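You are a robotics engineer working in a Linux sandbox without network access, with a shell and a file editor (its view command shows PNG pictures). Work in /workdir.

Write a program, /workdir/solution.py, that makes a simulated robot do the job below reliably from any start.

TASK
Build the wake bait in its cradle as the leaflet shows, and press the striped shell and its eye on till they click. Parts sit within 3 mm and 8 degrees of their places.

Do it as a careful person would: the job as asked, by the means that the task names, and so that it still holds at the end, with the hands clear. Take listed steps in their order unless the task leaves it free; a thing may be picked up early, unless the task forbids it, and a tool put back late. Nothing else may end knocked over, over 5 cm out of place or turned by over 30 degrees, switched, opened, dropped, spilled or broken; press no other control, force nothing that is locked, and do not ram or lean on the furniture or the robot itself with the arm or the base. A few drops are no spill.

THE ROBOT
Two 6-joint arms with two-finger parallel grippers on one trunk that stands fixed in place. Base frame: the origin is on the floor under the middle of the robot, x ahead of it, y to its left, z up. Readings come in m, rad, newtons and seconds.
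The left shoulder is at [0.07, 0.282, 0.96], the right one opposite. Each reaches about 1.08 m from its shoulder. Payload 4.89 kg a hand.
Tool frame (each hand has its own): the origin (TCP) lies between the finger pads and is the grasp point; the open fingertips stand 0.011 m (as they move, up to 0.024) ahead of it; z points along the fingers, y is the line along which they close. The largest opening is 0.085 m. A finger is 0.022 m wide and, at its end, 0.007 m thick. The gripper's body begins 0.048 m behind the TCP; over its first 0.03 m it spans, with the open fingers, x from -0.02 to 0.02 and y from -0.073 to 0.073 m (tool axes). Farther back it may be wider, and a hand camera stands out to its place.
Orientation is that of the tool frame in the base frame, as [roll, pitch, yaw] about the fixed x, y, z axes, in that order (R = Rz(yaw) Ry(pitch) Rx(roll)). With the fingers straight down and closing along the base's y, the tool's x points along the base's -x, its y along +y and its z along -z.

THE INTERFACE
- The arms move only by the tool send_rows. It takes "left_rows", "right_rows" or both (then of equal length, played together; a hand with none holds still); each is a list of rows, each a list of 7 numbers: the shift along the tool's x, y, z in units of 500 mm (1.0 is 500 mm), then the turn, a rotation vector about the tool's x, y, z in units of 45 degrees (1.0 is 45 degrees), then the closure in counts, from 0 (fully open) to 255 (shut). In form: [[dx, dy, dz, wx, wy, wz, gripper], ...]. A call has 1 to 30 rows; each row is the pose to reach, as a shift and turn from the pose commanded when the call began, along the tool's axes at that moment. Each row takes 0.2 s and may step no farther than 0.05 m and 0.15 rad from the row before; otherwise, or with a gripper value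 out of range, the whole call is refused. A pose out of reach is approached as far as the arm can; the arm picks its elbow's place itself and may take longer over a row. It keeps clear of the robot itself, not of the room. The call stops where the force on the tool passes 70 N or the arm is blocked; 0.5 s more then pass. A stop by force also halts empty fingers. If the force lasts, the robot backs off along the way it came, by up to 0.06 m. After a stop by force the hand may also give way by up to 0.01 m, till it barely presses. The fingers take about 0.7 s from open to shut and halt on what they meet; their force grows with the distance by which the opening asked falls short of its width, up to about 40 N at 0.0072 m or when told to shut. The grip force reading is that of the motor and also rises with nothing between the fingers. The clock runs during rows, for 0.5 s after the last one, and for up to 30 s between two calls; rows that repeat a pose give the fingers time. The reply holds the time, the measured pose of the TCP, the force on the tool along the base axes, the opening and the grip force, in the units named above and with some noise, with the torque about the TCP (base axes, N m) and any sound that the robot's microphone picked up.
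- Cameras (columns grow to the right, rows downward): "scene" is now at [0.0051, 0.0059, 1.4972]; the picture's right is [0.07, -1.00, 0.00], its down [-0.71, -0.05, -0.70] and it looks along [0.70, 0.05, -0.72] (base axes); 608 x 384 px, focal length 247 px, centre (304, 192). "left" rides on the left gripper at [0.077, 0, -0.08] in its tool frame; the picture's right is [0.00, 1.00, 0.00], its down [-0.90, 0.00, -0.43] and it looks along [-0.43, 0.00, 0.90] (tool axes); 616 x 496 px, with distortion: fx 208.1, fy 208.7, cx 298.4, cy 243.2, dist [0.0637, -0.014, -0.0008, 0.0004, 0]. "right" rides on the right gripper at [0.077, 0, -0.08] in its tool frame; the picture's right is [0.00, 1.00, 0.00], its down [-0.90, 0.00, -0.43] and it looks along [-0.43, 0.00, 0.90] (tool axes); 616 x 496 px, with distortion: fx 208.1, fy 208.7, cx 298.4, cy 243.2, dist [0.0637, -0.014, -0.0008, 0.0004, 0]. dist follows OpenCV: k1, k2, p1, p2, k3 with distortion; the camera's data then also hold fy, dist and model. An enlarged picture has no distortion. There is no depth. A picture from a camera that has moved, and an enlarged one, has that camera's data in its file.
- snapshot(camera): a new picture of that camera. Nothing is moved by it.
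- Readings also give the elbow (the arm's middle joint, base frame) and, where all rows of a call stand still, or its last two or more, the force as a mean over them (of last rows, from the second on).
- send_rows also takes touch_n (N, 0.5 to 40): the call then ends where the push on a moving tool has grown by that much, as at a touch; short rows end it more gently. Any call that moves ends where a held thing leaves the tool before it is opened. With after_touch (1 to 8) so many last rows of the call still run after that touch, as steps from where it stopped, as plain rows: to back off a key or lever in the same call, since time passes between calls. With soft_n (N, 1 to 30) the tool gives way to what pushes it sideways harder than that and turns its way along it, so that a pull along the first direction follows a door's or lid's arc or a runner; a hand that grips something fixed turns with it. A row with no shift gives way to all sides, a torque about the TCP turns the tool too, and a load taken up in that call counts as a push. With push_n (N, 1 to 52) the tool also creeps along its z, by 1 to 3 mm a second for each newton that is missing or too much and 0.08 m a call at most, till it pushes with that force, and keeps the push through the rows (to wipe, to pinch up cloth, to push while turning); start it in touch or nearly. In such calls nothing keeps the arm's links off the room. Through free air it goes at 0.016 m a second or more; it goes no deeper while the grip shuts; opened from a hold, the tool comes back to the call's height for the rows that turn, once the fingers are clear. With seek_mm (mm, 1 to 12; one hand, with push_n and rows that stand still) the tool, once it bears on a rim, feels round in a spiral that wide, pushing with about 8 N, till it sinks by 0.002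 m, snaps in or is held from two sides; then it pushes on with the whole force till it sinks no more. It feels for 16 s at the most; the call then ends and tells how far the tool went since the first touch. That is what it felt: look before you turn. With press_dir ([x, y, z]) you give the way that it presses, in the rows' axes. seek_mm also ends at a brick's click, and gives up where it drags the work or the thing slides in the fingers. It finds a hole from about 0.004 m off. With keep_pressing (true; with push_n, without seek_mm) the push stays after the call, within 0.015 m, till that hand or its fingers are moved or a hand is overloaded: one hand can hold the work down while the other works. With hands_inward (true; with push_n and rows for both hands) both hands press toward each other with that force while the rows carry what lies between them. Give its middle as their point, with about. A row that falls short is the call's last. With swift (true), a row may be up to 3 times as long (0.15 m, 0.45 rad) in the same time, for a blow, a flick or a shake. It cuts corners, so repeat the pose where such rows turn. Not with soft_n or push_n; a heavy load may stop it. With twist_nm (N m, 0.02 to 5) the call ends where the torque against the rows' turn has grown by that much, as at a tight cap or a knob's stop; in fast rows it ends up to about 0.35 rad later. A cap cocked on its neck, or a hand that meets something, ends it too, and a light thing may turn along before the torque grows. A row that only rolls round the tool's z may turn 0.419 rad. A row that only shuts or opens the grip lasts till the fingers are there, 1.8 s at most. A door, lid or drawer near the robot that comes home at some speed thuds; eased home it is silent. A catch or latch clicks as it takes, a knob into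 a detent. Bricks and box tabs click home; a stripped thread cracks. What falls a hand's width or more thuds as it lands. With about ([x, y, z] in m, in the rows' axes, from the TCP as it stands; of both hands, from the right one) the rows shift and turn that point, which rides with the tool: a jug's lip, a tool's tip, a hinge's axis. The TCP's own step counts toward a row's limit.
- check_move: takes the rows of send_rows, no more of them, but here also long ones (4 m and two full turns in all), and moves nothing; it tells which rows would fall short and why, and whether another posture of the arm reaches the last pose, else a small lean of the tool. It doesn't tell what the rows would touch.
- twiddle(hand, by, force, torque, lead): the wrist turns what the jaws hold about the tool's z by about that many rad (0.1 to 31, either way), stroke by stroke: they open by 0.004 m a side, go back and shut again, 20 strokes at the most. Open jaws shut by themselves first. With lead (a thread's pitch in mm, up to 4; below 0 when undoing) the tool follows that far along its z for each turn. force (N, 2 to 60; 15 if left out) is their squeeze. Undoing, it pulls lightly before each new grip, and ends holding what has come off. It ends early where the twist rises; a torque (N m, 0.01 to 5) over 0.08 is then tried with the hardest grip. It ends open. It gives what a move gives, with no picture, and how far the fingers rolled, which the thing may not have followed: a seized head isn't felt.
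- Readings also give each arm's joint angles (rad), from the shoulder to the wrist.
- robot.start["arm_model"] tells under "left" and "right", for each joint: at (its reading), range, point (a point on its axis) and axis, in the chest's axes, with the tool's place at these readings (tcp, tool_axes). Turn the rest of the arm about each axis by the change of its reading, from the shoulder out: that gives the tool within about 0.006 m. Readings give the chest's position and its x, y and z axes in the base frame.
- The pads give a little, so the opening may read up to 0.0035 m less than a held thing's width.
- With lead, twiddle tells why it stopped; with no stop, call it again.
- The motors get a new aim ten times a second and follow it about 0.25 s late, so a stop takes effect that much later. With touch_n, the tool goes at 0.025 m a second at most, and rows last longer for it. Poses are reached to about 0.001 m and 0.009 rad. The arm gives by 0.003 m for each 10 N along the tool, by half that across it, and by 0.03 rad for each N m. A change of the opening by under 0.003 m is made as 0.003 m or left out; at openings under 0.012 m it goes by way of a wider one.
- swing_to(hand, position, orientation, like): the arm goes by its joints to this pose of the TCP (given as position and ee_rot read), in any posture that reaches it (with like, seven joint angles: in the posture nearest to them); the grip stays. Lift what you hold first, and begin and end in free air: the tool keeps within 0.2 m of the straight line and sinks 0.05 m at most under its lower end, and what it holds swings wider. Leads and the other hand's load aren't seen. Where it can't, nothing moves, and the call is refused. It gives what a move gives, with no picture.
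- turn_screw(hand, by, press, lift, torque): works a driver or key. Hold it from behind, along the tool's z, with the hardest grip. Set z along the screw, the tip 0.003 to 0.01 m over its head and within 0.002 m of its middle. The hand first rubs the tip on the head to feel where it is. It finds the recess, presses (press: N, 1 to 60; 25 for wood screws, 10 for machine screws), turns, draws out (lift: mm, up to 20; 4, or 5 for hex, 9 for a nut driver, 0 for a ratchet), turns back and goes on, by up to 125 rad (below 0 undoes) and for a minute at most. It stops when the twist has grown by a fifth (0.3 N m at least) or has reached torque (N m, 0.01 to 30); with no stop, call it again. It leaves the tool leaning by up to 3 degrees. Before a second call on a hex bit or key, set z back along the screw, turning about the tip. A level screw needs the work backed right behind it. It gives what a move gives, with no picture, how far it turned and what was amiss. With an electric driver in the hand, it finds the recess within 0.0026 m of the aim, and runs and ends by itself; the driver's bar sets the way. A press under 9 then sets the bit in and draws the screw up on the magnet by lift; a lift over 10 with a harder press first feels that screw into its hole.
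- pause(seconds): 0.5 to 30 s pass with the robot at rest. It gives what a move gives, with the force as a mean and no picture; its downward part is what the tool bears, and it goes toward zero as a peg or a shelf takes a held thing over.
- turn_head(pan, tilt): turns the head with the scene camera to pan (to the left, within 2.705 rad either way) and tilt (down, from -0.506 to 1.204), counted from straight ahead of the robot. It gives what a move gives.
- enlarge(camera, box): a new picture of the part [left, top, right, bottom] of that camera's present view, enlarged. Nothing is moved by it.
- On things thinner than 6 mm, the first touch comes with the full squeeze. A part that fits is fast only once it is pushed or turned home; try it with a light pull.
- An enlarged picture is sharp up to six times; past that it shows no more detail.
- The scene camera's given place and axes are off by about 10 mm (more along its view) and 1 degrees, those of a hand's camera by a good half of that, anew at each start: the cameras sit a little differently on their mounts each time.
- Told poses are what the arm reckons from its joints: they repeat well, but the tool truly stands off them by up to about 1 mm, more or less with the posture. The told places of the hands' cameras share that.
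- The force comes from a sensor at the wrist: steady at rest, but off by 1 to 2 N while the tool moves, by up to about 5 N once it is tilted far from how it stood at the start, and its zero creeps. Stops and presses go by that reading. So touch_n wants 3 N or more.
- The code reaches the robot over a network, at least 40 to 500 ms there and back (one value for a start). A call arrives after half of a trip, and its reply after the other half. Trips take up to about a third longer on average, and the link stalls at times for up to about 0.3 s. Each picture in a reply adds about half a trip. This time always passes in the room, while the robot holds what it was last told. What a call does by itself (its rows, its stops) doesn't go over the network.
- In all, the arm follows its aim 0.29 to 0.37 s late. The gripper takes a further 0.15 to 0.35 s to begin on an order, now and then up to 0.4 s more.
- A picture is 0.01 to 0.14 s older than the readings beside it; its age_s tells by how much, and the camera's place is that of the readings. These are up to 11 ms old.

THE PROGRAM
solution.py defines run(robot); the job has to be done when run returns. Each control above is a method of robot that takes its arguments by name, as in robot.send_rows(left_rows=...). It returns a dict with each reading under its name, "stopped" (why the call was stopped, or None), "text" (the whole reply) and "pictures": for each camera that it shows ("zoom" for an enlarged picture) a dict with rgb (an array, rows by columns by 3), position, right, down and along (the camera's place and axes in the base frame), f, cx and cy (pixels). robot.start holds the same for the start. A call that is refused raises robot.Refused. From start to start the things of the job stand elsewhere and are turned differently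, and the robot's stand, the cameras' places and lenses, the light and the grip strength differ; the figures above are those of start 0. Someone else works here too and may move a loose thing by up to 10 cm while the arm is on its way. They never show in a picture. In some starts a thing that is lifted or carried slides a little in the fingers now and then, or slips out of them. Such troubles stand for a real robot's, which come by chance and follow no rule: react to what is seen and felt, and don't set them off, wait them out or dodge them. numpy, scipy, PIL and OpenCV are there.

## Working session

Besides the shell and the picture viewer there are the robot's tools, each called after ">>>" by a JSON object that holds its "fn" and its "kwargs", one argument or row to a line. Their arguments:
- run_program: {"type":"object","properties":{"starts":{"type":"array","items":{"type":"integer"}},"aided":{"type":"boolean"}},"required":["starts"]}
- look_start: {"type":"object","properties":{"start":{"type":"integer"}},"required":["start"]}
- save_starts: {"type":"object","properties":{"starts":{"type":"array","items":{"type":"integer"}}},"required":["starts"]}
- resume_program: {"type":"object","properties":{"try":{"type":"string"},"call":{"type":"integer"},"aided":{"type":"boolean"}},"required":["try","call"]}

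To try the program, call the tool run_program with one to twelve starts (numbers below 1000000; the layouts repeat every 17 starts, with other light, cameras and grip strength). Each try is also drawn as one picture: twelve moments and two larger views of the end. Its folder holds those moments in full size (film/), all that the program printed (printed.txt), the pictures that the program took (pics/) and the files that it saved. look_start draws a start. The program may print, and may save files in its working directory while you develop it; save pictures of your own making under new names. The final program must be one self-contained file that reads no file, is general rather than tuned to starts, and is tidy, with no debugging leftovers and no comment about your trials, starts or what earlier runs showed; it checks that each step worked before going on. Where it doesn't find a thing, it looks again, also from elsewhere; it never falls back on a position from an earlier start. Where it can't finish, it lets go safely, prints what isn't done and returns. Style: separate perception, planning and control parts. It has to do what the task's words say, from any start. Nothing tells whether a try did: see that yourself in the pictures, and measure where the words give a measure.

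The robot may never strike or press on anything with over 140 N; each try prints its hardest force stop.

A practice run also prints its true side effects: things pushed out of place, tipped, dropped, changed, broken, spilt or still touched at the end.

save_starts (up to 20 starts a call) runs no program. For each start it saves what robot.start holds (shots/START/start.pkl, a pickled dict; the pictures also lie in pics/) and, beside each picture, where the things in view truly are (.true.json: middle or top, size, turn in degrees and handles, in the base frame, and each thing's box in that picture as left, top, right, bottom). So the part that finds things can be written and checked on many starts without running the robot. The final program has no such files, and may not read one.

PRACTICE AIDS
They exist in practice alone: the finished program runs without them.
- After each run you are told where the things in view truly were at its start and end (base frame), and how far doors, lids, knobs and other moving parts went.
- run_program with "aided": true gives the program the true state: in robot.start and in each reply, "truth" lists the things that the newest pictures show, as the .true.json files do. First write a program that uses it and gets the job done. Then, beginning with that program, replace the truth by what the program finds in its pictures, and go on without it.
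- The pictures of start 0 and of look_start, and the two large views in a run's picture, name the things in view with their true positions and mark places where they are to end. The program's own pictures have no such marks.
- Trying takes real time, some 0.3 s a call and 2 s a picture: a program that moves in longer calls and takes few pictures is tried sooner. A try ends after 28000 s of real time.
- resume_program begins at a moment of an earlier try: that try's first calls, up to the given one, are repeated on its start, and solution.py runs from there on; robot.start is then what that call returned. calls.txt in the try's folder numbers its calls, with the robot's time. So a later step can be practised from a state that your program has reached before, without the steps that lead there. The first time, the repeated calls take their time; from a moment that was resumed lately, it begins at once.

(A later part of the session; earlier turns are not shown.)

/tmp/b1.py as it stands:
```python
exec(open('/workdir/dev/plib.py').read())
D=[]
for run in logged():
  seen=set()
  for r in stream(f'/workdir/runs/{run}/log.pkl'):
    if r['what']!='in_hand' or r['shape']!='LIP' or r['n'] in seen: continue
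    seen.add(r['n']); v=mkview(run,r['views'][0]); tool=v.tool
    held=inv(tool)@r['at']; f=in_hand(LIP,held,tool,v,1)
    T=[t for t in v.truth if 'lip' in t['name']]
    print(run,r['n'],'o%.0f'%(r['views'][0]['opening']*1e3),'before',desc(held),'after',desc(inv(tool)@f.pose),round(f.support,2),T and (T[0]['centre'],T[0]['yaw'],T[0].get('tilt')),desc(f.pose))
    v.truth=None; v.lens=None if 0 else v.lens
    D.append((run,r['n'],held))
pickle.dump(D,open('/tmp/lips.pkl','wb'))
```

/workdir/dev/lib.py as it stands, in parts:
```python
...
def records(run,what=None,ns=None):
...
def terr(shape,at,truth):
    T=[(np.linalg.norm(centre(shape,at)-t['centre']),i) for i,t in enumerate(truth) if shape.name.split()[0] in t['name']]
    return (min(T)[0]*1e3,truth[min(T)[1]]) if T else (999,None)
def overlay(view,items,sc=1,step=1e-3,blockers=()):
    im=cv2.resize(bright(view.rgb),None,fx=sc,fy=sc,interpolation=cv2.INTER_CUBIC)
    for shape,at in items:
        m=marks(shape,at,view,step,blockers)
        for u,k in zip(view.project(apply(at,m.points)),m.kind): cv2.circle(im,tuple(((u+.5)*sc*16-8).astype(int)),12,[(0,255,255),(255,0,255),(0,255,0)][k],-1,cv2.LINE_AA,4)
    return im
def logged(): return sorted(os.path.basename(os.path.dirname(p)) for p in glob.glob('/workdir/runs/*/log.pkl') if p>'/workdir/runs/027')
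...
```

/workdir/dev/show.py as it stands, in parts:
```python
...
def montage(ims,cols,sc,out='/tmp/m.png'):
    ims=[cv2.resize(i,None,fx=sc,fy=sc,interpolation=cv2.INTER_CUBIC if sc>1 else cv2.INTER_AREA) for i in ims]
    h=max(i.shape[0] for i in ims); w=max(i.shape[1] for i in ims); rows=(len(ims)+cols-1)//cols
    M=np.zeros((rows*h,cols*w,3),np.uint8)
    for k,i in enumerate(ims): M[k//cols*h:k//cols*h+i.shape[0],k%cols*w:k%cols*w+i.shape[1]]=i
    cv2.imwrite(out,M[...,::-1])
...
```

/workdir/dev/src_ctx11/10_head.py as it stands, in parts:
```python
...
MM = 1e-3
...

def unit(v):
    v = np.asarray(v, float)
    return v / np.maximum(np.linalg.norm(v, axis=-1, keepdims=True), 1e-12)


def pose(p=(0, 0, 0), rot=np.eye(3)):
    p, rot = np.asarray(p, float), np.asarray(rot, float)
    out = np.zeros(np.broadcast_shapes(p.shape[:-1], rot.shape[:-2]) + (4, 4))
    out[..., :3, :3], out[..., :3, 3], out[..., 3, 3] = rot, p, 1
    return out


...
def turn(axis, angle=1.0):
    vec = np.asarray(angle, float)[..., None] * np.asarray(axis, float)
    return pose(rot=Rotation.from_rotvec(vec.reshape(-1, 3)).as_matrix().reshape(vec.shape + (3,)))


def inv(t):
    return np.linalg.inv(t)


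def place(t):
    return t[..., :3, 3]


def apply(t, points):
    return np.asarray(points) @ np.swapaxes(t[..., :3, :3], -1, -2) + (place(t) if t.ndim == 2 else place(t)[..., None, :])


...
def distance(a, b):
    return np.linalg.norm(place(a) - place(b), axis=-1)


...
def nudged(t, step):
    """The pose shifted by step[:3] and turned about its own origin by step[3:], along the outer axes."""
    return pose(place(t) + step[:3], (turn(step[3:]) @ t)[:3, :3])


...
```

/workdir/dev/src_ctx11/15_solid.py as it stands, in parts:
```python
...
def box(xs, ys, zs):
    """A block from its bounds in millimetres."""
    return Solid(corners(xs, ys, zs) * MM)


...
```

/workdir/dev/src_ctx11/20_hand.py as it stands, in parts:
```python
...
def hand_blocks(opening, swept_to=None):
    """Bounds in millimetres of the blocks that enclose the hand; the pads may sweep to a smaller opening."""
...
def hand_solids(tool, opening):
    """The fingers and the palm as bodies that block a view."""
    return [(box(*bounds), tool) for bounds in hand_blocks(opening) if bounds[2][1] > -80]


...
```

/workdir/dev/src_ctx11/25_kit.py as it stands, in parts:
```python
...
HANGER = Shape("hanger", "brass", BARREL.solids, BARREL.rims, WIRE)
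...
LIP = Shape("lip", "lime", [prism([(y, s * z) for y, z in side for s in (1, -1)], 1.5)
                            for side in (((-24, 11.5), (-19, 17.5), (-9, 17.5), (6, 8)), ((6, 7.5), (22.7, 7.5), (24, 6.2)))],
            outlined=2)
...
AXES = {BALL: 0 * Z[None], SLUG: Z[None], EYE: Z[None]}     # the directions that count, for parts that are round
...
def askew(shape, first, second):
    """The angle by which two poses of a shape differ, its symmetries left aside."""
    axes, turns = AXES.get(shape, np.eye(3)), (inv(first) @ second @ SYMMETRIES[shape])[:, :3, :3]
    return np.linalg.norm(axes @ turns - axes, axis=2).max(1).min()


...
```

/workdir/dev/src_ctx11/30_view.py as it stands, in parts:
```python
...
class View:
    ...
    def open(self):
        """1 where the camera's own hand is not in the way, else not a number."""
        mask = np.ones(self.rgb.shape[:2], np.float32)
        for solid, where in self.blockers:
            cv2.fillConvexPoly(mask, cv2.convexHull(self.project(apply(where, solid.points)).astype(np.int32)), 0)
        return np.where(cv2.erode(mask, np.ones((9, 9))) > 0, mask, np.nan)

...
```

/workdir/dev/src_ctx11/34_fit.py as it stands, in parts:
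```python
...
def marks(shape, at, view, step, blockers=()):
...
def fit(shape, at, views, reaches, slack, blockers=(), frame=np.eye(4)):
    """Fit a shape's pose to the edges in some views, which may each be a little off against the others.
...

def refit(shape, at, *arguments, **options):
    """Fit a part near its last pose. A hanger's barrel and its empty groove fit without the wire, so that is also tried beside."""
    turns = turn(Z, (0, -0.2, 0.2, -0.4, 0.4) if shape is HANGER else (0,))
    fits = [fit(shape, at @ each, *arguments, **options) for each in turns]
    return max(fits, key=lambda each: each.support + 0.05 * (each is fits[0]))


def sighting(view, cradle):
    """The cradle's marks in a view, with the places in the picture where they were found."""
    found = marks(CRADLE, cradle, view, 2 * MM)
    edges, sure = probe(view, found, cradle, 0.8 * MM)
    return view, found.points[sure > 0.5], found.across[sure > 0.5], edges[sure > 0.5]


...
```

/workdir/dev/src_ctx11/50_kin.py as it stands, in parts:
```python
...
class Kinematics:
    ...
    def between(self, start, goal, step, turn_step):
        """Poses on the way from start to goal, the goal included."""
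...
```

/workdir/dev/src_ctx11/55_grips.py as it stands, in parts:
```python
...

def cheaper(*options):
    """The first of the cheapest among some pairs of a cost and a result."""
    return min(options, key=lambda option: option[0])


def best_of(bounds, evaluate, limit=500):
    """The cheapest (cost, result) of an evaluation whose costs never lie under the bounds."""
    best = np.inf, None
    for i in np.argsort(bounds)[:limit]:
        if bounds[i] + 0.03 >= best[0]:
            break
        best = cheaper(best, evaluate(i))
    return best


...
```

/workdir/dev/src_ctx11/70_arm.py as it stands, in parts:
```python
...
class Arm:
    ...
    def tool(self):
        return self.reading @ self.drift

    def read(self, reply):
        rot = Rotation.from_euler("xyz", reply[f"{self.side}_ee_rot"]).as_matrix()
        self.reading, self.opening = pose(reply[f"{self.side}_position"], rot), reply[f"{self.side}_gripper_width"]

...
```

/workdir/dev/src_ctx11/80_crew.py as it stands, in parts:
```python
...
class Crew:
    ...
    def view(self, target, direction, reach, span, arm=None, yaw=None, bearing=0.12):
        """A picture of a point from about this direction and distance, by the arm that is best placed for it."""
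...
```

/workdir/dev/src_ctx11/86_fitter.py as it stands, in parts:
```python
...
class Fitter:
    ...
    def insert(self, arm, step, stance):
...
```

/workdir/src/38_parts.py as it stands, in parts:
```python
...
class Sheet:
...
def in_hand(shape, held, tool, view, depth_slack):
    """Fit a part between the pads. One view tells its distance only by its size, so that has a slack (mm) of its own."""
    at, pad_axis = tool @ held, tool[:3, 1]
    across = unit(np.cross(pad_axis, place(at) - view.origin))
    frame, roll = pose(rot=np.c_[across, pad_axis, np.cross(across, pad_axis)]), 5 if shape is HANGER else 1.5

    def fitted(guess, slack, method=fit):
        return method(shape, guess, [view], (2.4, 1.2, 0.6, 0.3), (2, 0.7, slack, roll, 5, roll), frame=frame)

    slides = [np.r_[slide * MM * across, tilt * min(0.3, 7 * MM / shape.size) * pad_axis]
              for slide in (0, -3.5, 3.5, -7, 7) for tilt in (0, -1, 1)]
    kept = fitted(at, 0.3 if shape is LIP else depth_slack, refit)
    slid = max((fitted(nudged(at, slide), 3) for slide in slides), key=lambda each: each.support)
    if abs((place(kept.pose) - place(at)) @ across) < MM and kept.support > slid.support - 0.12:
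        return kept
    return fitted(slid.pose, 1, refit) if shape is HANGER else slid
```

```bash
cd /workdir; grep -n "" runs/031_start11/trace.txt | sed -n '/\[ 3[0-9][0-9] /,/\[ 6[0-9][0-9] /p' | cut -c1-220 | awk 'NR<75 || NR>190' | head -130
```

```text
107:[ 301   149]    in hand hanger 0.98 [-10.4  -0.   26.8] rpy [-178.   -30.5   -0.1] change [ 0.02 -0.03 -0.12] [ 1.7 -0.5  0.9] TRUE e1.3 t18
108:[ 301   149]    plan from_hand 0 route[L]
109:[ 301   149] set_down left
110:[ 304   150]    lower touch True F [0.6, -0.1, 1.0] part-seat [-63.07 109.01 -21.3 ]
111:[ 305   150]    jaws 16.0 -> 15.6
112:[ 306   150] find_again hanger@[841.  86. 759.]
113:[ 313   151]    fit confirm hanger 0.92 moved [-1.  -0.3  0.2] rpy [ 1.1 -0.5  0.8] TRUE e1.2 t18
114:[ 313   153]    plan from_bench hanger@[ 828. -221.  746.] (11.46 route[R pick(lean -9/0 yaw -97 w34 o45)])
115:[ 313   154]    plan from_bench hanger@[841.  85. 759.] (0.48 route[L pick(lean 18/1 yaw 81 w10 o21) put(lean -1/0 yaw -179 w10 o14)])
116:[ 313   154] pick left hanger@[841.  85. 759.] (lean 18/1 yaw 81 w10 o21)
117:[ 314   154]    jaws 21.0 -> 20.9
118:[ 317   154]    fit approach hanger 0.95 moved [-0.17  0.24  0.3 ] TRUE e1.0 t18
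119:[ 320   154]    jaws 4.5 -> 9.9
120:[ 322   154]    in hand hanger 0.96 [-0.5  0.4 26.5] rpy [-178.7   -0.2  179.8] change [-0.06  0.41  0.3 ] [-1.3  0.2 -0.2] TRUE e0.8 t18
121:[ 322   155]    plan from_hand 0 route[L put(lean -1/-1 yaw 179 w10 o14)]
122:[ 322   155] insert left <rear belly hanger> (lean -1/-1 yaw 179 w10 o14)
123:[ 325   155]    in hand hanger 0.98 [-0.5  0.5 26.6] rpy [-178.3   -0.2 -179.9] change [-0.03  0.07  0.09] [-0.3  0.   0.3] TRUE e0.6 t1
124:[ 326   155]    fit refit_base pocketed shell 0.98 moved [ 0.7 -1.   0.2] rpy [ 1.3 -0.1  0. ] 
125:[ 331   155]    lower touch False F [0.5, 0.1, 0.0] part-seat [-0.03  0.02 -0.42]
126:[ 332   155]    jaws 14.0 -> 13.6
127:[ 334   155]    fit sits hanger 0.99 moved [-0.2 -0.2  0.1] rpy [ 0.3  1.2 -0.4] TRUE e1.3 t2
128:[ 334   155] BUILT rear belly hanger
129:[ 334   159]    plan from_bench hanger@[ 828. -221.  746.] (11.54 route[R pick(lean -9/0 yaw -97 w34 o45)])
130:[ 334   159] pick right hanger@[ 828. -221.  746.] (lean -9/0 yaw -97 w34 o45)
131:[ 335   159]    jaws 45.0 -> 45.1
132:[ 339   159]    fit approach hanger 0.93 moved [-0.47  0.26 -0.05] TRUE e0.7 t90
133:[ 342   159]    jaws 27.3 -> 34.1
134:[ 344   160]    in hand hanger 0.96 [  5.4 -12.1  20. ] rpy [-80.8   0.2  89.8] change [-0.46 -0.08 -0.04] [-0.2 -0.8 -0.2] TRUE e0.7 t90
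135:[ 344   160]    plan from_hand 1 route[R]
136:[ 344   160] set_down right
137:[ 346   161]    lower touch True F [0.3, -0.7, 1.8] part-seat [-81.65 106.34 -30.67]
138:[ 347   161]    jaws 40.0 -> 40.7
139:[ 348   161] find_again hanger@[843.  78. 754.]
140:[ 356   162]    fit confirm hanger 0.94 moved [-1.7  0.3 -0. ] rpy [-0.4 -0.4  2. ] TRUE e1.4 t90
141:[ 356   163]    plan from_bench hanger@[843.  76. 754.] (4.08 route[L pick(lean 0/0 yaw 104 w2 o13) HANDOVER])
142:[ 356   163] pick left hanger@[843.  76. 754.] (lean 0/0 yaw 104 w2 o13)
143:[ 357   164]    jaws 12.6 -> 13.6
144:[ 360   164]    fit approach hanger 1.00 moved [-0.72 -0.63  0.33] TRUE e1.2 t90
145:[ 363   164]    jaws -3.5 -> 2.0
146:[ 365   164]    in hand hanger 0.94 [27.1  0.2 21.5] rpy [-89.2 -24.1 179.4] change [0.2  0.21 0.33] [-0.6 24.2 -0.4] TRUE e5.6 t91
147:[ 365   165]    plan from_hand 0 route[L]
148:[ 365   165] set_down left
149:[ 367   166]    lower touch False F [0.1, 0.5, -0.1] part-seat [-100.38  107.62  -26.87]
150:[ 368   166]    jaws 7.6 -> 7.9
151:[ 369   166] find_again hanger@[844.  96. 758.]
152:[ 376   167]    fit confirm hanger 0.90 moved [ 3.1 -2.7  0.2] rpy [-1.1 -0.  26.7] TRUE e1.4 t90
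153:[ 376   168]    plan from_bench hanger@[845.  98. 754.] (4.08 route[L pick(lean 0/0 yaw 60 w2 o13) HANDOVER])
154:[ 376   168] pick left hanger@[845.  98. 754.] (lean 0/0 yaw 60 w2 o13)
155:[ 377   169]    jaws 12.6 -> 12.3
156:[ 379   169]    fit approach hanger 0.98 moved [0.07 0.01 0.32] TRUE e0.9 t90
157:[ 382   169]    jaws -3.5 -> 2.0
158:[ 384   169]    in hand hanger 0.94 [26.4  0.2 21.5] rpy [-89.1 -22.3 179.2] change [-0.08  0.18 -0.22] [-0.7 22.3 -0.6] TRUE e5.1 t90
159:[ 384   170]    plan from_hand 0 route[L]
160:[ 384   170] set_down left
161:[ 386   171]    lower touch False F [0.2, 0.0, -0.1] part-seat [-101.32  107.91  -27.85]
162:[ 387   171]    jaws 7.6 -> 7.9
163:[ 388   171] find_again hanger@[844.  97. 757.]
164:[ 395   172]    fit confirm hanger 0.91 moved [ 1.2 -2.7 -0.2] rpy [-0.8 -0.4 25. ] TRUE e1.5 t90
165:[ 395   173]    plan from_bench hanger@[844.  97. 754.] (4.08 route[L pick(lean 0/0 yaw 60 w2 o13) HANDOVER])
166:[ 395   173] pick left hanger@[844.  97. 754.] (lean 0/0 yaw 60 w2 o13)
167:[ 396   173]    jaws 12.6 -> 12.8
168:[ 398   173]    fit approach hanger 1.00 moved [0.07 0.08 0.3 ] TRUE e1.1 t90
169:[ 401   173]    jaws -3.5 -> 2.0
170:[ 403   174]    in hand hanger 0.93 [27.2  0.2 21.4] rpy [-89.  -23.1 179.2] change [ 0.28  0.16 -0.13] [-0.8 23.1 -0.6] TRUE e4.6 t90
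171:[ 403   175]    plan from_hand 0 route[L]
172:[ 403   175] set_down left
173:[ 404   175]    STOPPED stopped in row 6 (left hand): the held thing left the tool; the commanded pose is now the measured one
174:[ 404   175] !! set_down Slip a part slipped out of the left hand
175:[ 404   175] write_off left
176:[ 404   175] find_again hanger@[844.  97. 763.]
177:[ 411   176]    fit confirm hanger 0.12 moved [ 0.5 -0.4 -0.5] rpy [ 1.7 -3.7 -0.3] TRUE e11.2 t90
178:[ 411   178]    close [844.  97. 763.] hanger 0.55/0.94=0.518 [848.5 102.5 754.3] rpy [90.  -0.5 45.3] TRUE e1.1 t90
179:[ 411   179]    plan from_bench hanger@[848. 102. 754.] (4.08 route[L pick(lean 0/0 yaw 45 w2 o13) HANDOVER])
180:[ 411   179] pick left hanger@[848. 102. 754.] (lean 0/0 yaw 45 w2 o13)
297:[ 596   230]    close [847.  95. 754.] hanger 0.51/0.94=0.477 [854.4  98.4 754.3] rpy [90.2 -1.7 24.3] TRUE e0.9 t90
298:[ 596   231]    plan from_bench hanger@[854.  98. 754.] (4.86 route[L pick(lean 0/0 yaw -65 w10 o21) HANDOVER])
299:[ 596   231] pick left hanger@[854.  98. 754.] (lean 0/0 yaw -65 w10 o21)
300:[ 597   231]    jaws 21.0 -> 21.1
301:[ 600   231]    fit approach hanger 1.00 moved [0.15 0.06 0.29] TRUE e1.0 t90
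```

```bash
cd /workdir; cat > /tmp/b3.py <<'EOF'
exec(open('/workdir/dev/plib.py').read())
ims=[]
for run,n in (('031_start11',365),('031_start11',384),('029_start5',460),('029_start6',241)):
    r=next(records(run,['in_hand'],[n])); v=r['views'][0]; held=inv(v.tool)@r['at']; sh=r['shape']
    at,pad_axis=r['at'],v.tool[:3,1]
    across = unit(np.cross(pad_axis, place(at) - view.origin)) if 0 else unit(np.cross(pad_axis, place(at) - v.origin))
    frame=pose(rot=np.c_[across, pad_axis, np.cross(across, pad_axis)]); roll=5 if sh is HANGER else 1.5
    k=fit(sh,at,[v],(2.4,1.2,.6,.3),(2,.7,1,roll,5,roll),frame=frame)
    print(run,n,k.support,len(marks(sh,k.pose,v,.7e-3).points),r['support'],len(marks(sh,r['pose'],v,.7e-3).points))
    ims+=[overlay(v,[]),overlay(v,[(sh,k.pose)]),overlay(v,[(sh,r['pose'])])]
montage(ims,3,0.75)
EOF
python3 /tmp/b3.py
```

```text
031_start11 365 0.8552683591842651 163 0.9367276430130005 157
031_start11 384 0.8743311762809753 160 0.9436972141265869 160
029_start5 460 0.9401431599582889 515 0.9463307949284361 484
029_start6 241 0.8044160008430481 130 0.9855072498321533 67
```

View /tmp/m.png

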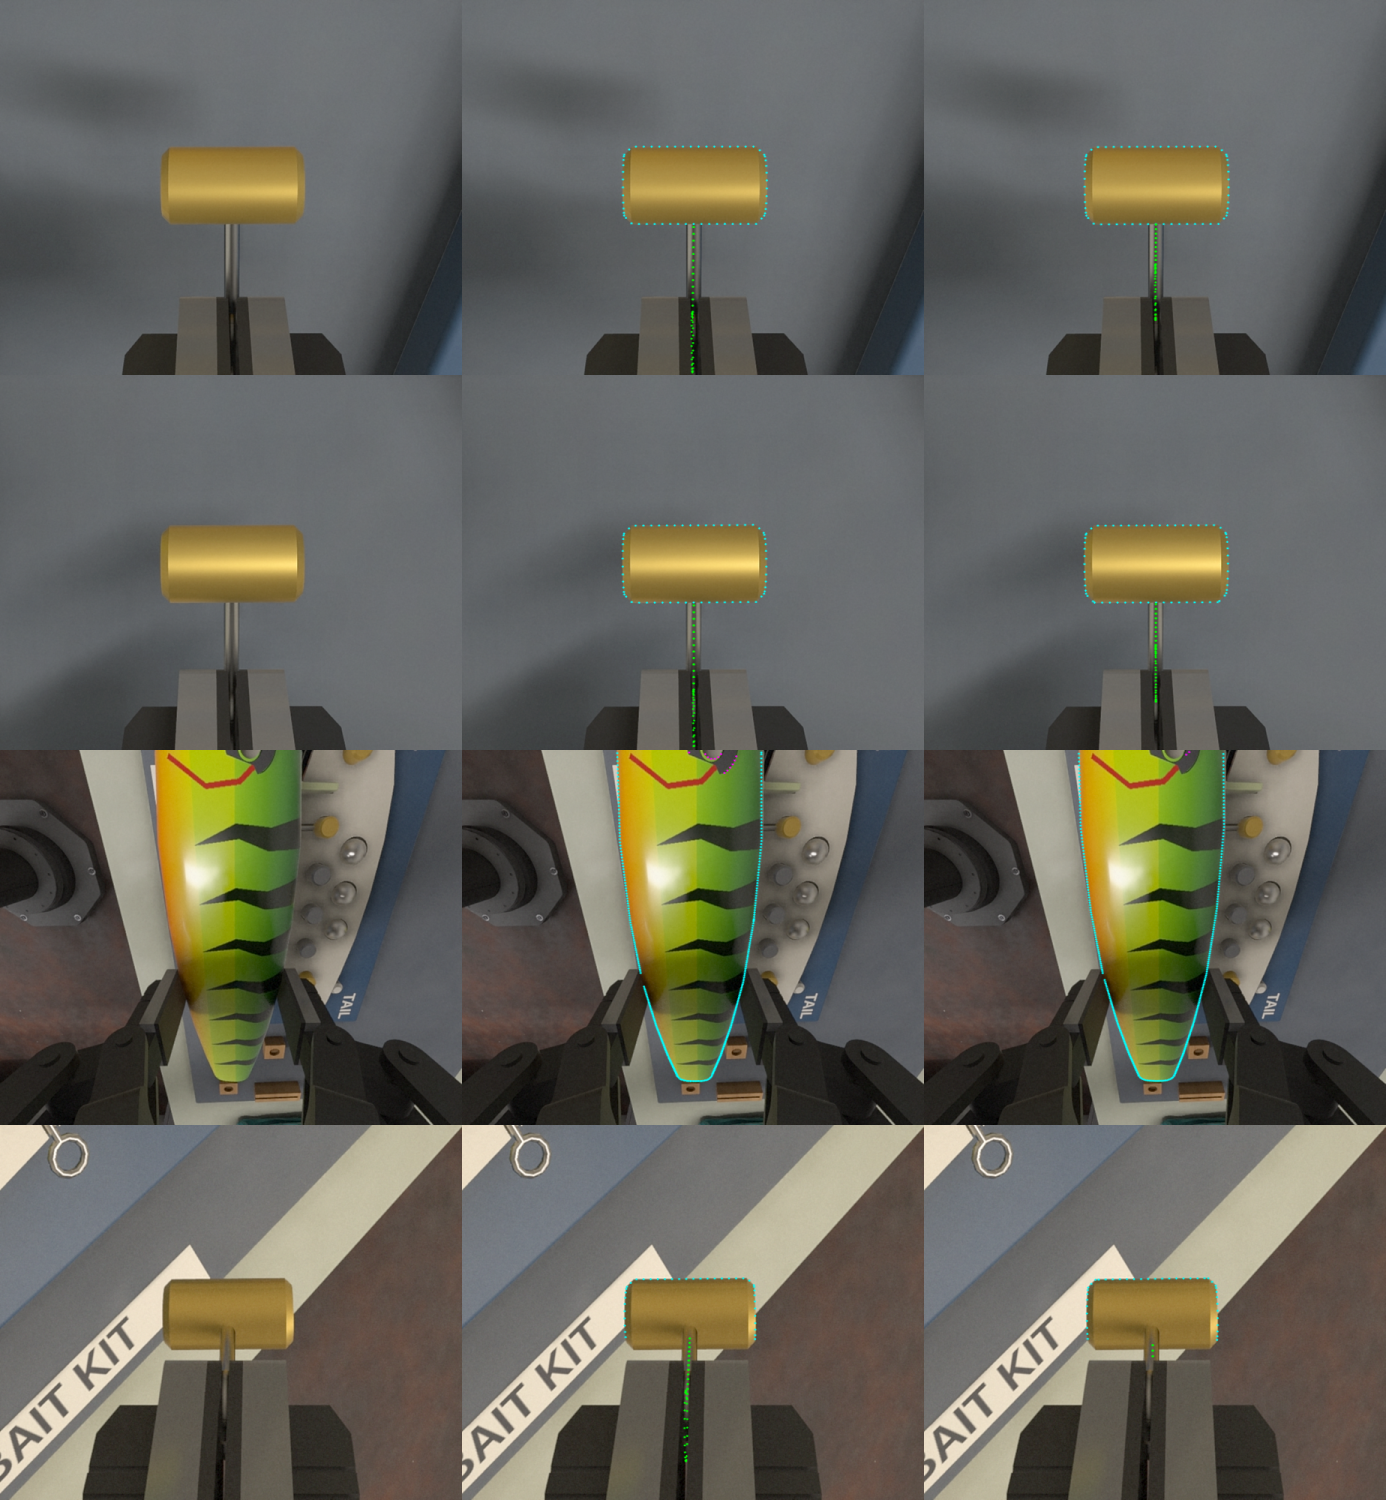

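```bash
cd /workdir; python3 - <<'EOF'
import sys; sys.path.insert(0,'/workdir/dev'); from ed import *
sub('src/20_hand.py','''    """The fingers and the palm as bodies that block a view."""
    return [(box(*bounds), tool) for bounds in hand_blocks(opening) if bounds[2][1] > -80]''','''    """The fingers and the palm as bodies that block a view; a narrow slit between the pads shows nothing of use."""
    return [(box(*bounds), tool) for bounds in hand_blocks(opening, opening * (opening > 4 * MM)) if bounds[2][1] > -80]''')
between('src/34_fit.py','def refit(','def sighting','''def refit(shape, at, views, *arguments, **options):
    """Fit a part near its last pose.

    A hanger's barrel fits without its wire, so the wire is also tried to the sides, unless all views show it edge-on.
    """
    sideways = shape is HANGER and any(abs(unit(view.origin - place(at)) @ at[:3, 2]) > 0.3 for view in views)
    fits = [fit(shape, at @ each, views, *arguments, **options) for each in turn(Z, (0, -0.2, 0.2, -0.4, 0.4)[:5 if sideways else 1])]
    return max(fits, key=lambda each: each.support + 0.05 * (each is fits[0]))


''')
between('src/38_parts.py','    slides = [np.r_[slide * MM * across','    if abs((place(kept','''    def slid_by(slide, tilt):
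        found = fitted(nudged(at, np.r_[slide * 3.5 * MM * across, tilt * min(0.3, 7 * MM / shape.size) * pad_axis]), 3)
        return 0.015 * abs(slide) + 0.05 * abs(tilt) - found.support, found

    kept = fitted(at, 0.3 if shape is LIP else depth_slack, refit)
    _, slid = cheaper(*itertools.starmap(slid_by, itertools.product(range(-2, 3), range(-1, 2))))
''')
between('src/55_grips.py','def cheaper(','def best_of','')
sub('src/10_head.py','def unit(v):','''def cheaper(*options):
    """The first of the cheapest among some pairs of a cost and a result."""
    return min(options, key=lambda option: option[0])


def unit(v):''')
EOF
cat > /tmp/b4.py <<'EOF'
exec(open('/workdir/dev/plib.py').read())
for run in logged()[int(sys.argv[1])::2]:
  for r in records(run,['in_hand']):
    v=r['views'][0]; tool=v.tool; sh=r['shape']; held=inv(tool)@r['at']; f=in_hand(sh,held,tool,v,1)
    dd=lambda a,b:np.linalg.norm(apply(a,sh.bulk)-apply(b,sh.bulk),axis=1).max()*1e3 if sh not in AXES else distance(a,b)*1e3+9*askew(sh,a,b)
    if dd(f.pose,r['pose'])>1.2 or dd(f.pose,r['at'])>2.5 or f.support<0.55:
        print(run,r['n'],sh.name,'old %.2f moved %.1f err %.1f'%(r['support'],dd(r['pose'],r['at']),terr(sh,r['pose'],r['truth'])[0]),'| new %.2f moved %.1f err %.1f'%(f.support,dd(f.pose,r['at']),terr(sh,f.pose,r['truth'])[0]),'| guess err %.1f'%terr(sh,r['at'],r['truth'])[0],flush=True)
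EOF
(timeout 570 python3 /tmp/b4.py 0 > /tmp/o1 2>&1 & timeout 570 python3 /tmp/b4.py 1 > /tmp/o2 2>&1; wait); cat /tmp/o1 /tmp/o2
```

```text
027_start10 369 lip old 0.94 moved 1.1 err 3.7 | new 0.94 moved 1.5 err 4.4 | guess err 3.9
027_start10 398 striped shell old 0.95 moved 3.1 err 8.6 | new 0.95 moved 1.8 err 8.8 | guess err 9.9
027_start4 349 slug old 0.14 moved 0.1 err 66.1 | new 0.13 moved 0.1 err 66.1 | guess err 66.1
027_start4 429 slug old 0.86 moved 3.7 err 115.3 | new 0.92 moved 6.3 err 117.5 | guess err 114.8
027_start4 431 slug old 0.36 moved 0.7 err 114.4 | new 0.35 moved 0.7 err 114.4 | guess err 114.1
027_start4 442 slug old 0.60 moved 7.1 err 121.2 | new 0.58 moved 10.3 err 107.6 | guess err 114.9
027_start4 685 slug old 0.51 moved 0.7 err 92.5 | new 0.50 moved 0.7 err 92.5 | guess err 92.4
027_start4 688 slug old 0.20 moved 1.1 err 115.6 | new 0.21 moved 1.2 err 115.6 | guess err 114.6
027_start4 806 slug old 0.52 moved 6.6 err 91.5 | new 0.45 moved 3.9 err 91.3 | guess err 92.0
027_start4 808 slug old 0.30 moved 7.7 err 109.2 | new 0.31 moved 7.7 err 109.2 | guess err 114.8
028_start3 201 hanger old 0.00 moved 0.0 err 1.0 | new 0.00 moved 0.0 err 1.0 | guess err 1.0
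028_start3 390 hanger old 0.00 moved 0.0 err 1.8 | new 0.00 moved 0.0 err 1.8 | guess err 1.8
028_start3 567 hanger old 0.00 moved 0.0 err 2.2 | new 0.00 moved 0.0 err 2.2 | guess err 2.2
028_start3 779 hanger old 0.00 moved 0.0 err 0.9 | new 0.00 moved 0.0 err 0.9 | guess err 0.9
028_start3 855 hanger old 0.00 moved 0.0 err 1.2 | new 0.00 moved 0.0 err 1.2 | guess err 1.2
028_start3 1032 hanger old 0.00 moved 0.0 err 1.6 | new 0.00 moved 0.0 err 1.6 | guess err 1.6
028_start3 1208 hanger old 0.00 moved 0.0 err 1.7 | new 0.00 moved 0.0 err 1.7 | guess err 1.7
028_start3 1291 hanger old 0.00 moved 0.0 err 1.7 | new 0.00 moved 0.0 err 1.7 | guess err 1.7
028_start3 1368 hanger old 0.00 moved 0.0 err 1.4 | new 0.00 moved 0.0 err 1.4 | guess err 1.4
028_start3 1473 hanger old 0.73 moved 4.5 err 2.9 | new 0.00 moved 0.0 err 0.9 | guess err 0.9
028_start3 1475 hanger old 0.94 moved 4.6 err 2.6 | new 0.00 moved 0.0 err 2.9 | guess err 2.9
028_start3 1477 hanger old 1.00 moved 4.3 err 3.0 | new 0.00 moved 0.0 err 2.4 | guess err 2.4
028_start3 1479 hanger old 1.00 moved 0.4 err 3.7 | new 0.00 moved 0.0 err 3.5 | guess err 3.5
028_start3 1489 hanger old 0.80 moved 1.4 err 5.0 | new 1.00 moved 11.3 err 2.1 | guess err 5.5
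028_start3 1493 hanger old 0.69 moved 0.3 err 3.8 | new 1.00 moved 11.6 err 1.0 | guess err 3.9
028_start8 609 striped shell old 0.87 moved 2.8 err 9.4 | new 0.87 moved 2.8 err 9.4 | guess err 8.6
029_start5 458 striped shell old 0.90 moved 3.2 err 8.0 | new 0.90 moved 3.2 err 8.0 | guess err 9.2
029_start5 460 striped shell old 0.95 moved 7.3 err 9.8 | new 0.94 moved 2.7 err 8.6 | guess err 7.8
029_start5 479 striped shell old 0.93 moved 2.7 err 8.0 | new 0.93 moved 2.7 err 8.0 | guess err 9.1
031_start11 365 hanger old 0.94 moved 12.5 err 5.6 | new 1.00 moved 0.6 err 1.3 | guess err 1.0
031_start11 384 hanger old 0.94 moved 11.0 err 5.1 | new 1.00 moved 0.4 err 0.7 | guess err 0.7
031_start11 403 hanger old 0.93 moved 11.5 err 4.6 | new 0.99 moved 0.5 err 0.3 | guess err 0.2
031_start11 419 hanger old 0.90 moved 11.3 err 4.8 | new 1.00 moved 0.3 err 0.9 | guess err 0.9
031_start11 438 hanger old 0.94 moved 11.5 err 4.9 | new 1.00 moved 0.5 err 0.4 | guess err 0.3
031_start11 457 hanger old 0.93 moved 11.9 err 5.3 | new 1.00 moved 0.5 err 1.4 | guess err 1.4
031_start11 476 hanger old 0.93 moved 11.6 err 4.2 | new 1.00 moved 0.5 err 1.3 | guess err 1.3
031_start11 495 hanger old 0.97 moved 11.7 err 4.8 | new 1.00 moved 0.7 err 0.3 | guess err 0.8
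031_start11 514 hanger old 0.95 moved 11.3 err 4.6 | new 1.00 moved 0.5 err 0.6 | guess err 1.0
031_start11 533 hanger old 0.96 moved 11.5 err 4.2 | new 1.00 moved 0.4 err 1.1 | guess err 1.4
031_start11 552 hanger old 0.96 moved 11.7 err 4.5 | new 1.00 moved 0.7 err 0.4 | guess err 0.5
031_start11 571 hanger old 0.96 moved 11.2 err 4.9 | new 1.00 moved 0.5 err 0.5 | guess err 0.8
031_start11 820 lip old 0.93 moved 0.4 err 3.1 | new 1.00 moved 1.5 err 2.4 | guess err 3.1
031_start11 822 lip old 0.93 moved 0.7 err 3.1 | new 0.94 moved 0.8 err 3.0 | guess err 3.2
031_start16 164 pocketed shell old 0.95 moved 3.8 err 8.6 | new 0.95 moved 3.8 err 8.6 | guess err 7.8
031_start16 462 striped shell old 0.79 moved 4.8 err 8.8 | new 0.79 moved 4.8 err 8.8 | guess err 6.4
027_start2 209 hanger old 0.75 moved 0.5 err 3.8 | new 0.97 moved 5.9 err 1.0 | guess err 3.7
027_start2 428 striped shell old 0.86 moved 0.7 err 9.4 | new 0.86 moved 1.2 err 8.9 | guess err 9.6
028_start4 511 ball old 0.86 moved 3.0 err 0.7 | new 0.82 moved 2.9 err 0.7 | guess err 3.5
029_start3 316 hanger old 0.97 moved 0.6 err 0.9 | new 0.98 moved 1.6 err 0.7 | guess err 1.1
029_start6 241 hanger old 0.99 moved 5.9 err 3.0 | new 1.00 moved 0.3 err 0.6 | guess err 0.7
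029_start6 255 hanger old 0.63 moved 1.3 err 2.7 | new 0.94 moved 6.3 err 1.0 | guess err 2.9
029_start6 260 hanger old 0.76 moved 0.8 err 1.7 | new 0.94 moved 5.7 err 0.8 | guess err 1.8
030_start3 316 hanger old 0.97 moved 0.6 err 0.9 | new 0.98 moved 1.6 err 0.7 | guess err 1.1
030_start3 981 hanger old 0.99 moved 4.4 err 1.0 | new 0.99 moved 4.4 err 1.0 | guess err 2.8
030_start3 1011 hanger old 0.92 moved 3.6 err 1.1 | new 0.92 moved 3.6 err 1.1 | guess err 0.5
031_start13 402 lip old 0.93 moved 0.5 err 3.1 | new 0.98 moved 1.1 err 3.4 | guess err 3.1
031_start23 560 lip old 0.83 moved 6.0 err 2.9 | new 1.00 moved 0.9 err 1.6 | guess err 1.3
031_start23 562 lip old 0.89 moved 6.5 err 1.5 | new 1.00 moved 3.2 err 2.3 | guess err 2.6
```

```bash
cd /workdir; python3 /tmp/b1.py | sed 's/ \[ *[0-9.]* *-\?[0-9.]* *[0-9.]*\] rpy \[ *\(-\?[0-9.]*\) .*$/ tilt \1/' | cut -c1-200
```

```text
027_start10 369 o3 before [-11.4   0.   26.8] rpy [-180.    0.  -90.] after [-10.1   0.3  26.7] rpy [179.8  -1.  -90.3] 0.94 ([0.73, -0.17, 0.804], -90.0, 1) tilt 0.2
027_start10 371 o3 before [-10.8   0.1  27.2] rpy [-179.3   -1.2  -90. ] after [-10.1   0.4  27.8] rpy [179.8  -1.  -90.5] 0.96 ([0.703, 0.138, 0.802], -89.0, 1) tilt 1.1
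027_start2 384 o3 before [-10.7   0.   26.9] rpy [180.   0. -90.] after [-10.8   0.   26.8] rpy [178.9  -0.3 -90.1] 1.0 ([0.779, -0.22, 0.804], -89.0, 1) tilt -1.3
027_start2 386 o3 before [-10.7   0.1  26.9] rpy [179.1  -0.2 -90.3] after [-10.4   0.   27.1] rpy [178.7  -0.3 -90.1] 1.0 ([0.753, 0.088, 0.805], -90.0, 2) tilt 0.9
028_start0 552 o3 before [-10.8   0.   26.7] rpy [180.   0. -90.] after [-11.    0.3  26.6] rpy [-179.8   -0.4  -90. ] 1.0 ([0.73, -0.219, 0.804], -90.0, 0) tilt 1.6
028_start0 554 o3 before [-11.    0.3  26.6] rpy [179.8  -0.4 -90. ] after [-11.    0.2  26.6] rpy [178.3  -0.3 -89.7] 1.0 ([0.65, -0.083, 0.804], 2.0, 0) tilt -0.3
028_start4 590 o3 before [-11.2  -0.   26.9] rpy [180.   0. -90.] after [-11.   -0.4  27.1] rpy [-177.8   -0.2  -90.6] 1.0 ([0.78, -0.17, 0.804], -90.0, 1) tilt 1.6
028_start4 592 o3 before [-11.   -0.4  27.1] rpy [-177.8   -0.2  -90.6] after [-10.9  -0.5  27.1] rpy [-177.1   -0.1  -90.5] 1.0 ([0.754, 0.139, 0.803], -90.0, 1) tilt 3.2
028_start5 401 o3 before [-11.6  -0.   26.4] rpy [180.   0. -90.] after [-11.6  -0.4  26.5] rpy [-179.9   -0.6  -90.7] 1.0 ([0.78, -0.171, 0.804], -90.0, 1) tilt -0.
028_start7 427 o3 before [-11.1  -0.   27. ] rpy [180.   0. -90.] after [-10.9  -0.3  27.2] rpy [179.8  -0.6 -90.5] 1.0 ([0.73, -0.22, 0.804], -90.0, 1) tilt -0.9
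028_start7 429 o3 before [-10.9  -0.2  27.1] rpy [-178.1   -0.5  -90.7] after [-10.9  -0.2  27.1] rpy [-178.9   -0.6  -90.7] 1.0 ([0.703, 0.089, 0.805], -90.0, 0) tilt 0.2
028_start8 507 o3 before [-10.9  -0.   27.2] rpy [180.   0. -90.] after [-10.5  -0.2  27.5] rpy [179.2  -0.  -90. ] 1.0 ([0.78, -0.12, 0.803], -90.0, 0) tilt -1.5
028_start8 509 o3 before [-10.5  -0.1  27.4] rpy [179.3  -0.1 -90.1] after [-10.5  -0.3  27.5] rpy [178.4  -0.2 -89.7] 1.0 ([0.756, 0.188, 0.805], -90.0, 3) [755.3 187.4 804. ] rpy [  0.3   0.1 -90.6]
029_start12 378 o3 before [-10.7   0.   28.3] rpy [180.   0. -90.] after [-10.9   0.   28.1] rpy [-179.7   -0.1  -89.9] 1.0 ([0.73, -0.12, 0.803], -90.0, 1) tilt 0.5
029_start12 380 o3 before [-10.9   0.   28.2] rpy [178.3   0.3 -90. ] after [-10.5   0.2  28.5] rpy [178.4  -0.7 -90.3] 1.0 ([0.705, 0.189, 0.803], -90.0, 4) tilt 2.4
029_start3 477 o3 before [-10.4  -0.   28. ] rpy [180.   0. -90.] after [-10.6   0.1  27.8] rpy [179.   -0.7 -90.2] 1.0 ([0.73, -0.22, 0.804], -90.0, 1) tilt -1.7
029_start3 480 o3 before [-10.5   0.   27.9] rpy [178.9  -0.7 -90.1] after [-10.6   0.1  27.8] rpy [178.5  -0.9 -90.2] 1.0 ([0.748, -0.011, 0.806], 91.0, 3) tilt 0.8
029_start5 400 o3 before [-11.   -0.   27.6] rpy [180.   0. -90.] after [-11.1  -0.3  27.5] rpy [-179.6   -0.6  -90.4] 1.0 ([0.78, -0.171, 0.804], -90.0, 1) tilt -0.2
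029_start5 402 o3 before [-10.7  -0.3  27.8] rpy [-179.4   -0.5  -90.4] after [-11.   -0.4  27.6] rpy [180.   -0.5 -90.3] 1.0 ([0.754, 0.138, 0.806], -91.0, 2) tilt 1.6
029_start6 397 o3 before [-11.5   0.   27.8] rpy [180.   0. -90.] after [-11.2  -0.2  28. ] rpy [-179.9   -0.8  -90.4] 1.0 ([0.781, -0.219, 0.804], -90.0, 1) tilt -0.4
029_start6 399 o3 before [-11.6  -0.3  27.7] rpy [179.4  -0.9 -90.4] after [-11.2  -0.3  28. ] rpy [178.5  -0.8 -90.3] 1.0 ([0.753, 0.089, 0.802], -91.0, 3) tilt 1.1
029_start9 483 o3 before [-11.    0.   28.1] rpy [180.   0. -90.] after [-10.9  -0.1  28.3] rpy [179.9  -0.8 -89.9] 1.0 ([0.78, -0.17, 0.804], -89.0, 0) tilt -0.7
029_start9 485 o3 before [-10.9  -0.1  28.3] rpy [179.8  -0.8 -89.9] after [-10.9  -0.   28.3] rpy [-179.7   -0.5  -89.8] 1.0 ([0.753, 0.138, 0.806], -90.0, 3) tilt 2.8
030_start3 477 o3 before [-10.4  -0.   28. ] rpy [180.   0. -90.] after [-10.6   0.1  27.8] rpy [179.   -0.7 -90.2] 1.0 ([0.73, -0.22, 0.804], -90.0, 1) tilt -1.7
030_start3 480 o3 before [-10.5   0.   27.9] rpy [178.9  -0.7 -90.1] after [-10.6   0.1  27.8] rpy [178.5  -0.9 -90.2] 1.0 ([0.748, -0.011, 0.806], 91.0, 3) tilt 0.8
031_start11 820 o3 before [-10.8   0.   28.4] rpy [180.   0. -90.] after [-9.6  0.2 28.4] rpy [179.3  -0.6 -89.9] 1.0 ([0.73, -0.17, 0.803], -90.0, 0) tilt -0.4
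031_start11 822 o3 before [-10.9   0.2  28.3] rpy [179.7  -0.4 -89.9] after [-10.3   0.3  28.8] rpy [179.6  -0.2 -90. ] 0.94 ([0.702, 0.139, 0.805], -90.0, 2) tilt 2.
031_start13 402 o3 before [-11.1  -0.   27.8] rpy [180.   0. -90.] after [-10.6  -0.3  28.2] rpy [179.    0.1 -89.7] 0.98 ([0.73, -0.219, 0.804], -90.0, 0) tilt -1.
031_start13 404 o3 before [-11.1  -0.2  27.8] rpy [-179.     0.2  -90. ] after [-10.6  -0.3  28.2] rpy [180.   -0.1 -89.6] 1.0 ([0.702, 0.088, 0.806], -90.0, 1) tilt 0.8
031_start14 399 o3 before [-11.2   0.   28.1] rpy [-180.    0.  -90.] after [-10.9  -0.1  28.3] rpy [179.2  -0.  -89.9] 1.0 ([0.73, -0.22, 0.804], -90.0, 0) tilt -0.6
031_start14 402 o3 before [-11.2  -0.2  28.1] rpy [179.3  -0.1 -89.6] after [-11.1  -0.2  28.1] rpy [179.1  -0.3 -89.6] 1.0 ([0.744, -0.041, 0.805], 93.0, 2) tilt 0.7
031_start16 385 o3 before [-10.2   0.   28.4] rpy [180.   0. -90.] after [-10.2   0.4  28.4] rpy [179.7  -0.4 -90.1] 1.0 ([0.83, -0.219, 0.803], -90.0, 1) tilt -0.6
031_start16 387 o3 before [-10.2   0.4  28.4] rpy [179.7  -0.4 -90.1] after [-10.2   0.5  28.4] rpy [179.8  -0.7 -90.4] 1.0 ([0.802, 0.089, 0.807], -89.0, 3) tilt 2.3
031_start23 560 o3 before [-10.7   0.   27.9] rpy [-180.    0.  -90.] after [-10.9  -0.6  27.8] rpy [179.9  -0.5 -90.5] 1.0 ([0.78, -0.22, 0.803], -89.0, 0) tilt -0.7
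031_start23 562 o3 before [-11.8  -1.   25.3] rpy [-172.9   -0.5  -89.7] after [-9.2 -0.9 24.2] rpy [-173.6   -0.4  -89.6] 1.0 ([0.753, 0.089, 0.803], -89.0, 5) tilt 0.9
031_start23 564 o3 before [-8.9 -1.  27.1] rpy [-165.7   -0.5  -89.2] after [-9.6 -1.1 26.6] rpy [-166.2   -0.5  -89.2] 1.0 ([0.756, 0.089, 0.805], -89.0, 12) tilt 1.1
031_start23 624 o3 before [-9.5 -1.1 26.7] rpy [-165.4   -0.5  -89.2] after [-9.6 -1.1 26.6] rpy [-166.6   -0.5  -89.2] 1.0 ([0.755, 0.089, 0.805], -89.0, 13) tilt -0.1
031_start23 680 o3 before [-9.5 -1.1 26.7] rpy [-165.3   -0.4  -89.2] after [-9.6 -1.1 26.6] rpy [-166.7   -0.4  -89.2] 1.0 ([0.755, 0.09, 0.805], -89.0, 14) tilt -1.3
031_start23 765 o3 before [-10.9   0.   29. ] rpy [170.  -0. -90.] after [-11.   -0.4  29. ] rpy [170.   -0.6 -90.9] 1.0 ([0.876, -0.148, 0.798], -180.0, 18) tilt -17.9
031_start23 767 o3 before [-11.   -0.4  29. ] rpy [170.1  -0.7 -90.7] after [-11.   -0.4  29. ] rpy [170.7  -0.7 -90.7] 1.0 ([0.752, 0.089, 0.804], -91.0, 0) tilt 0.6
```

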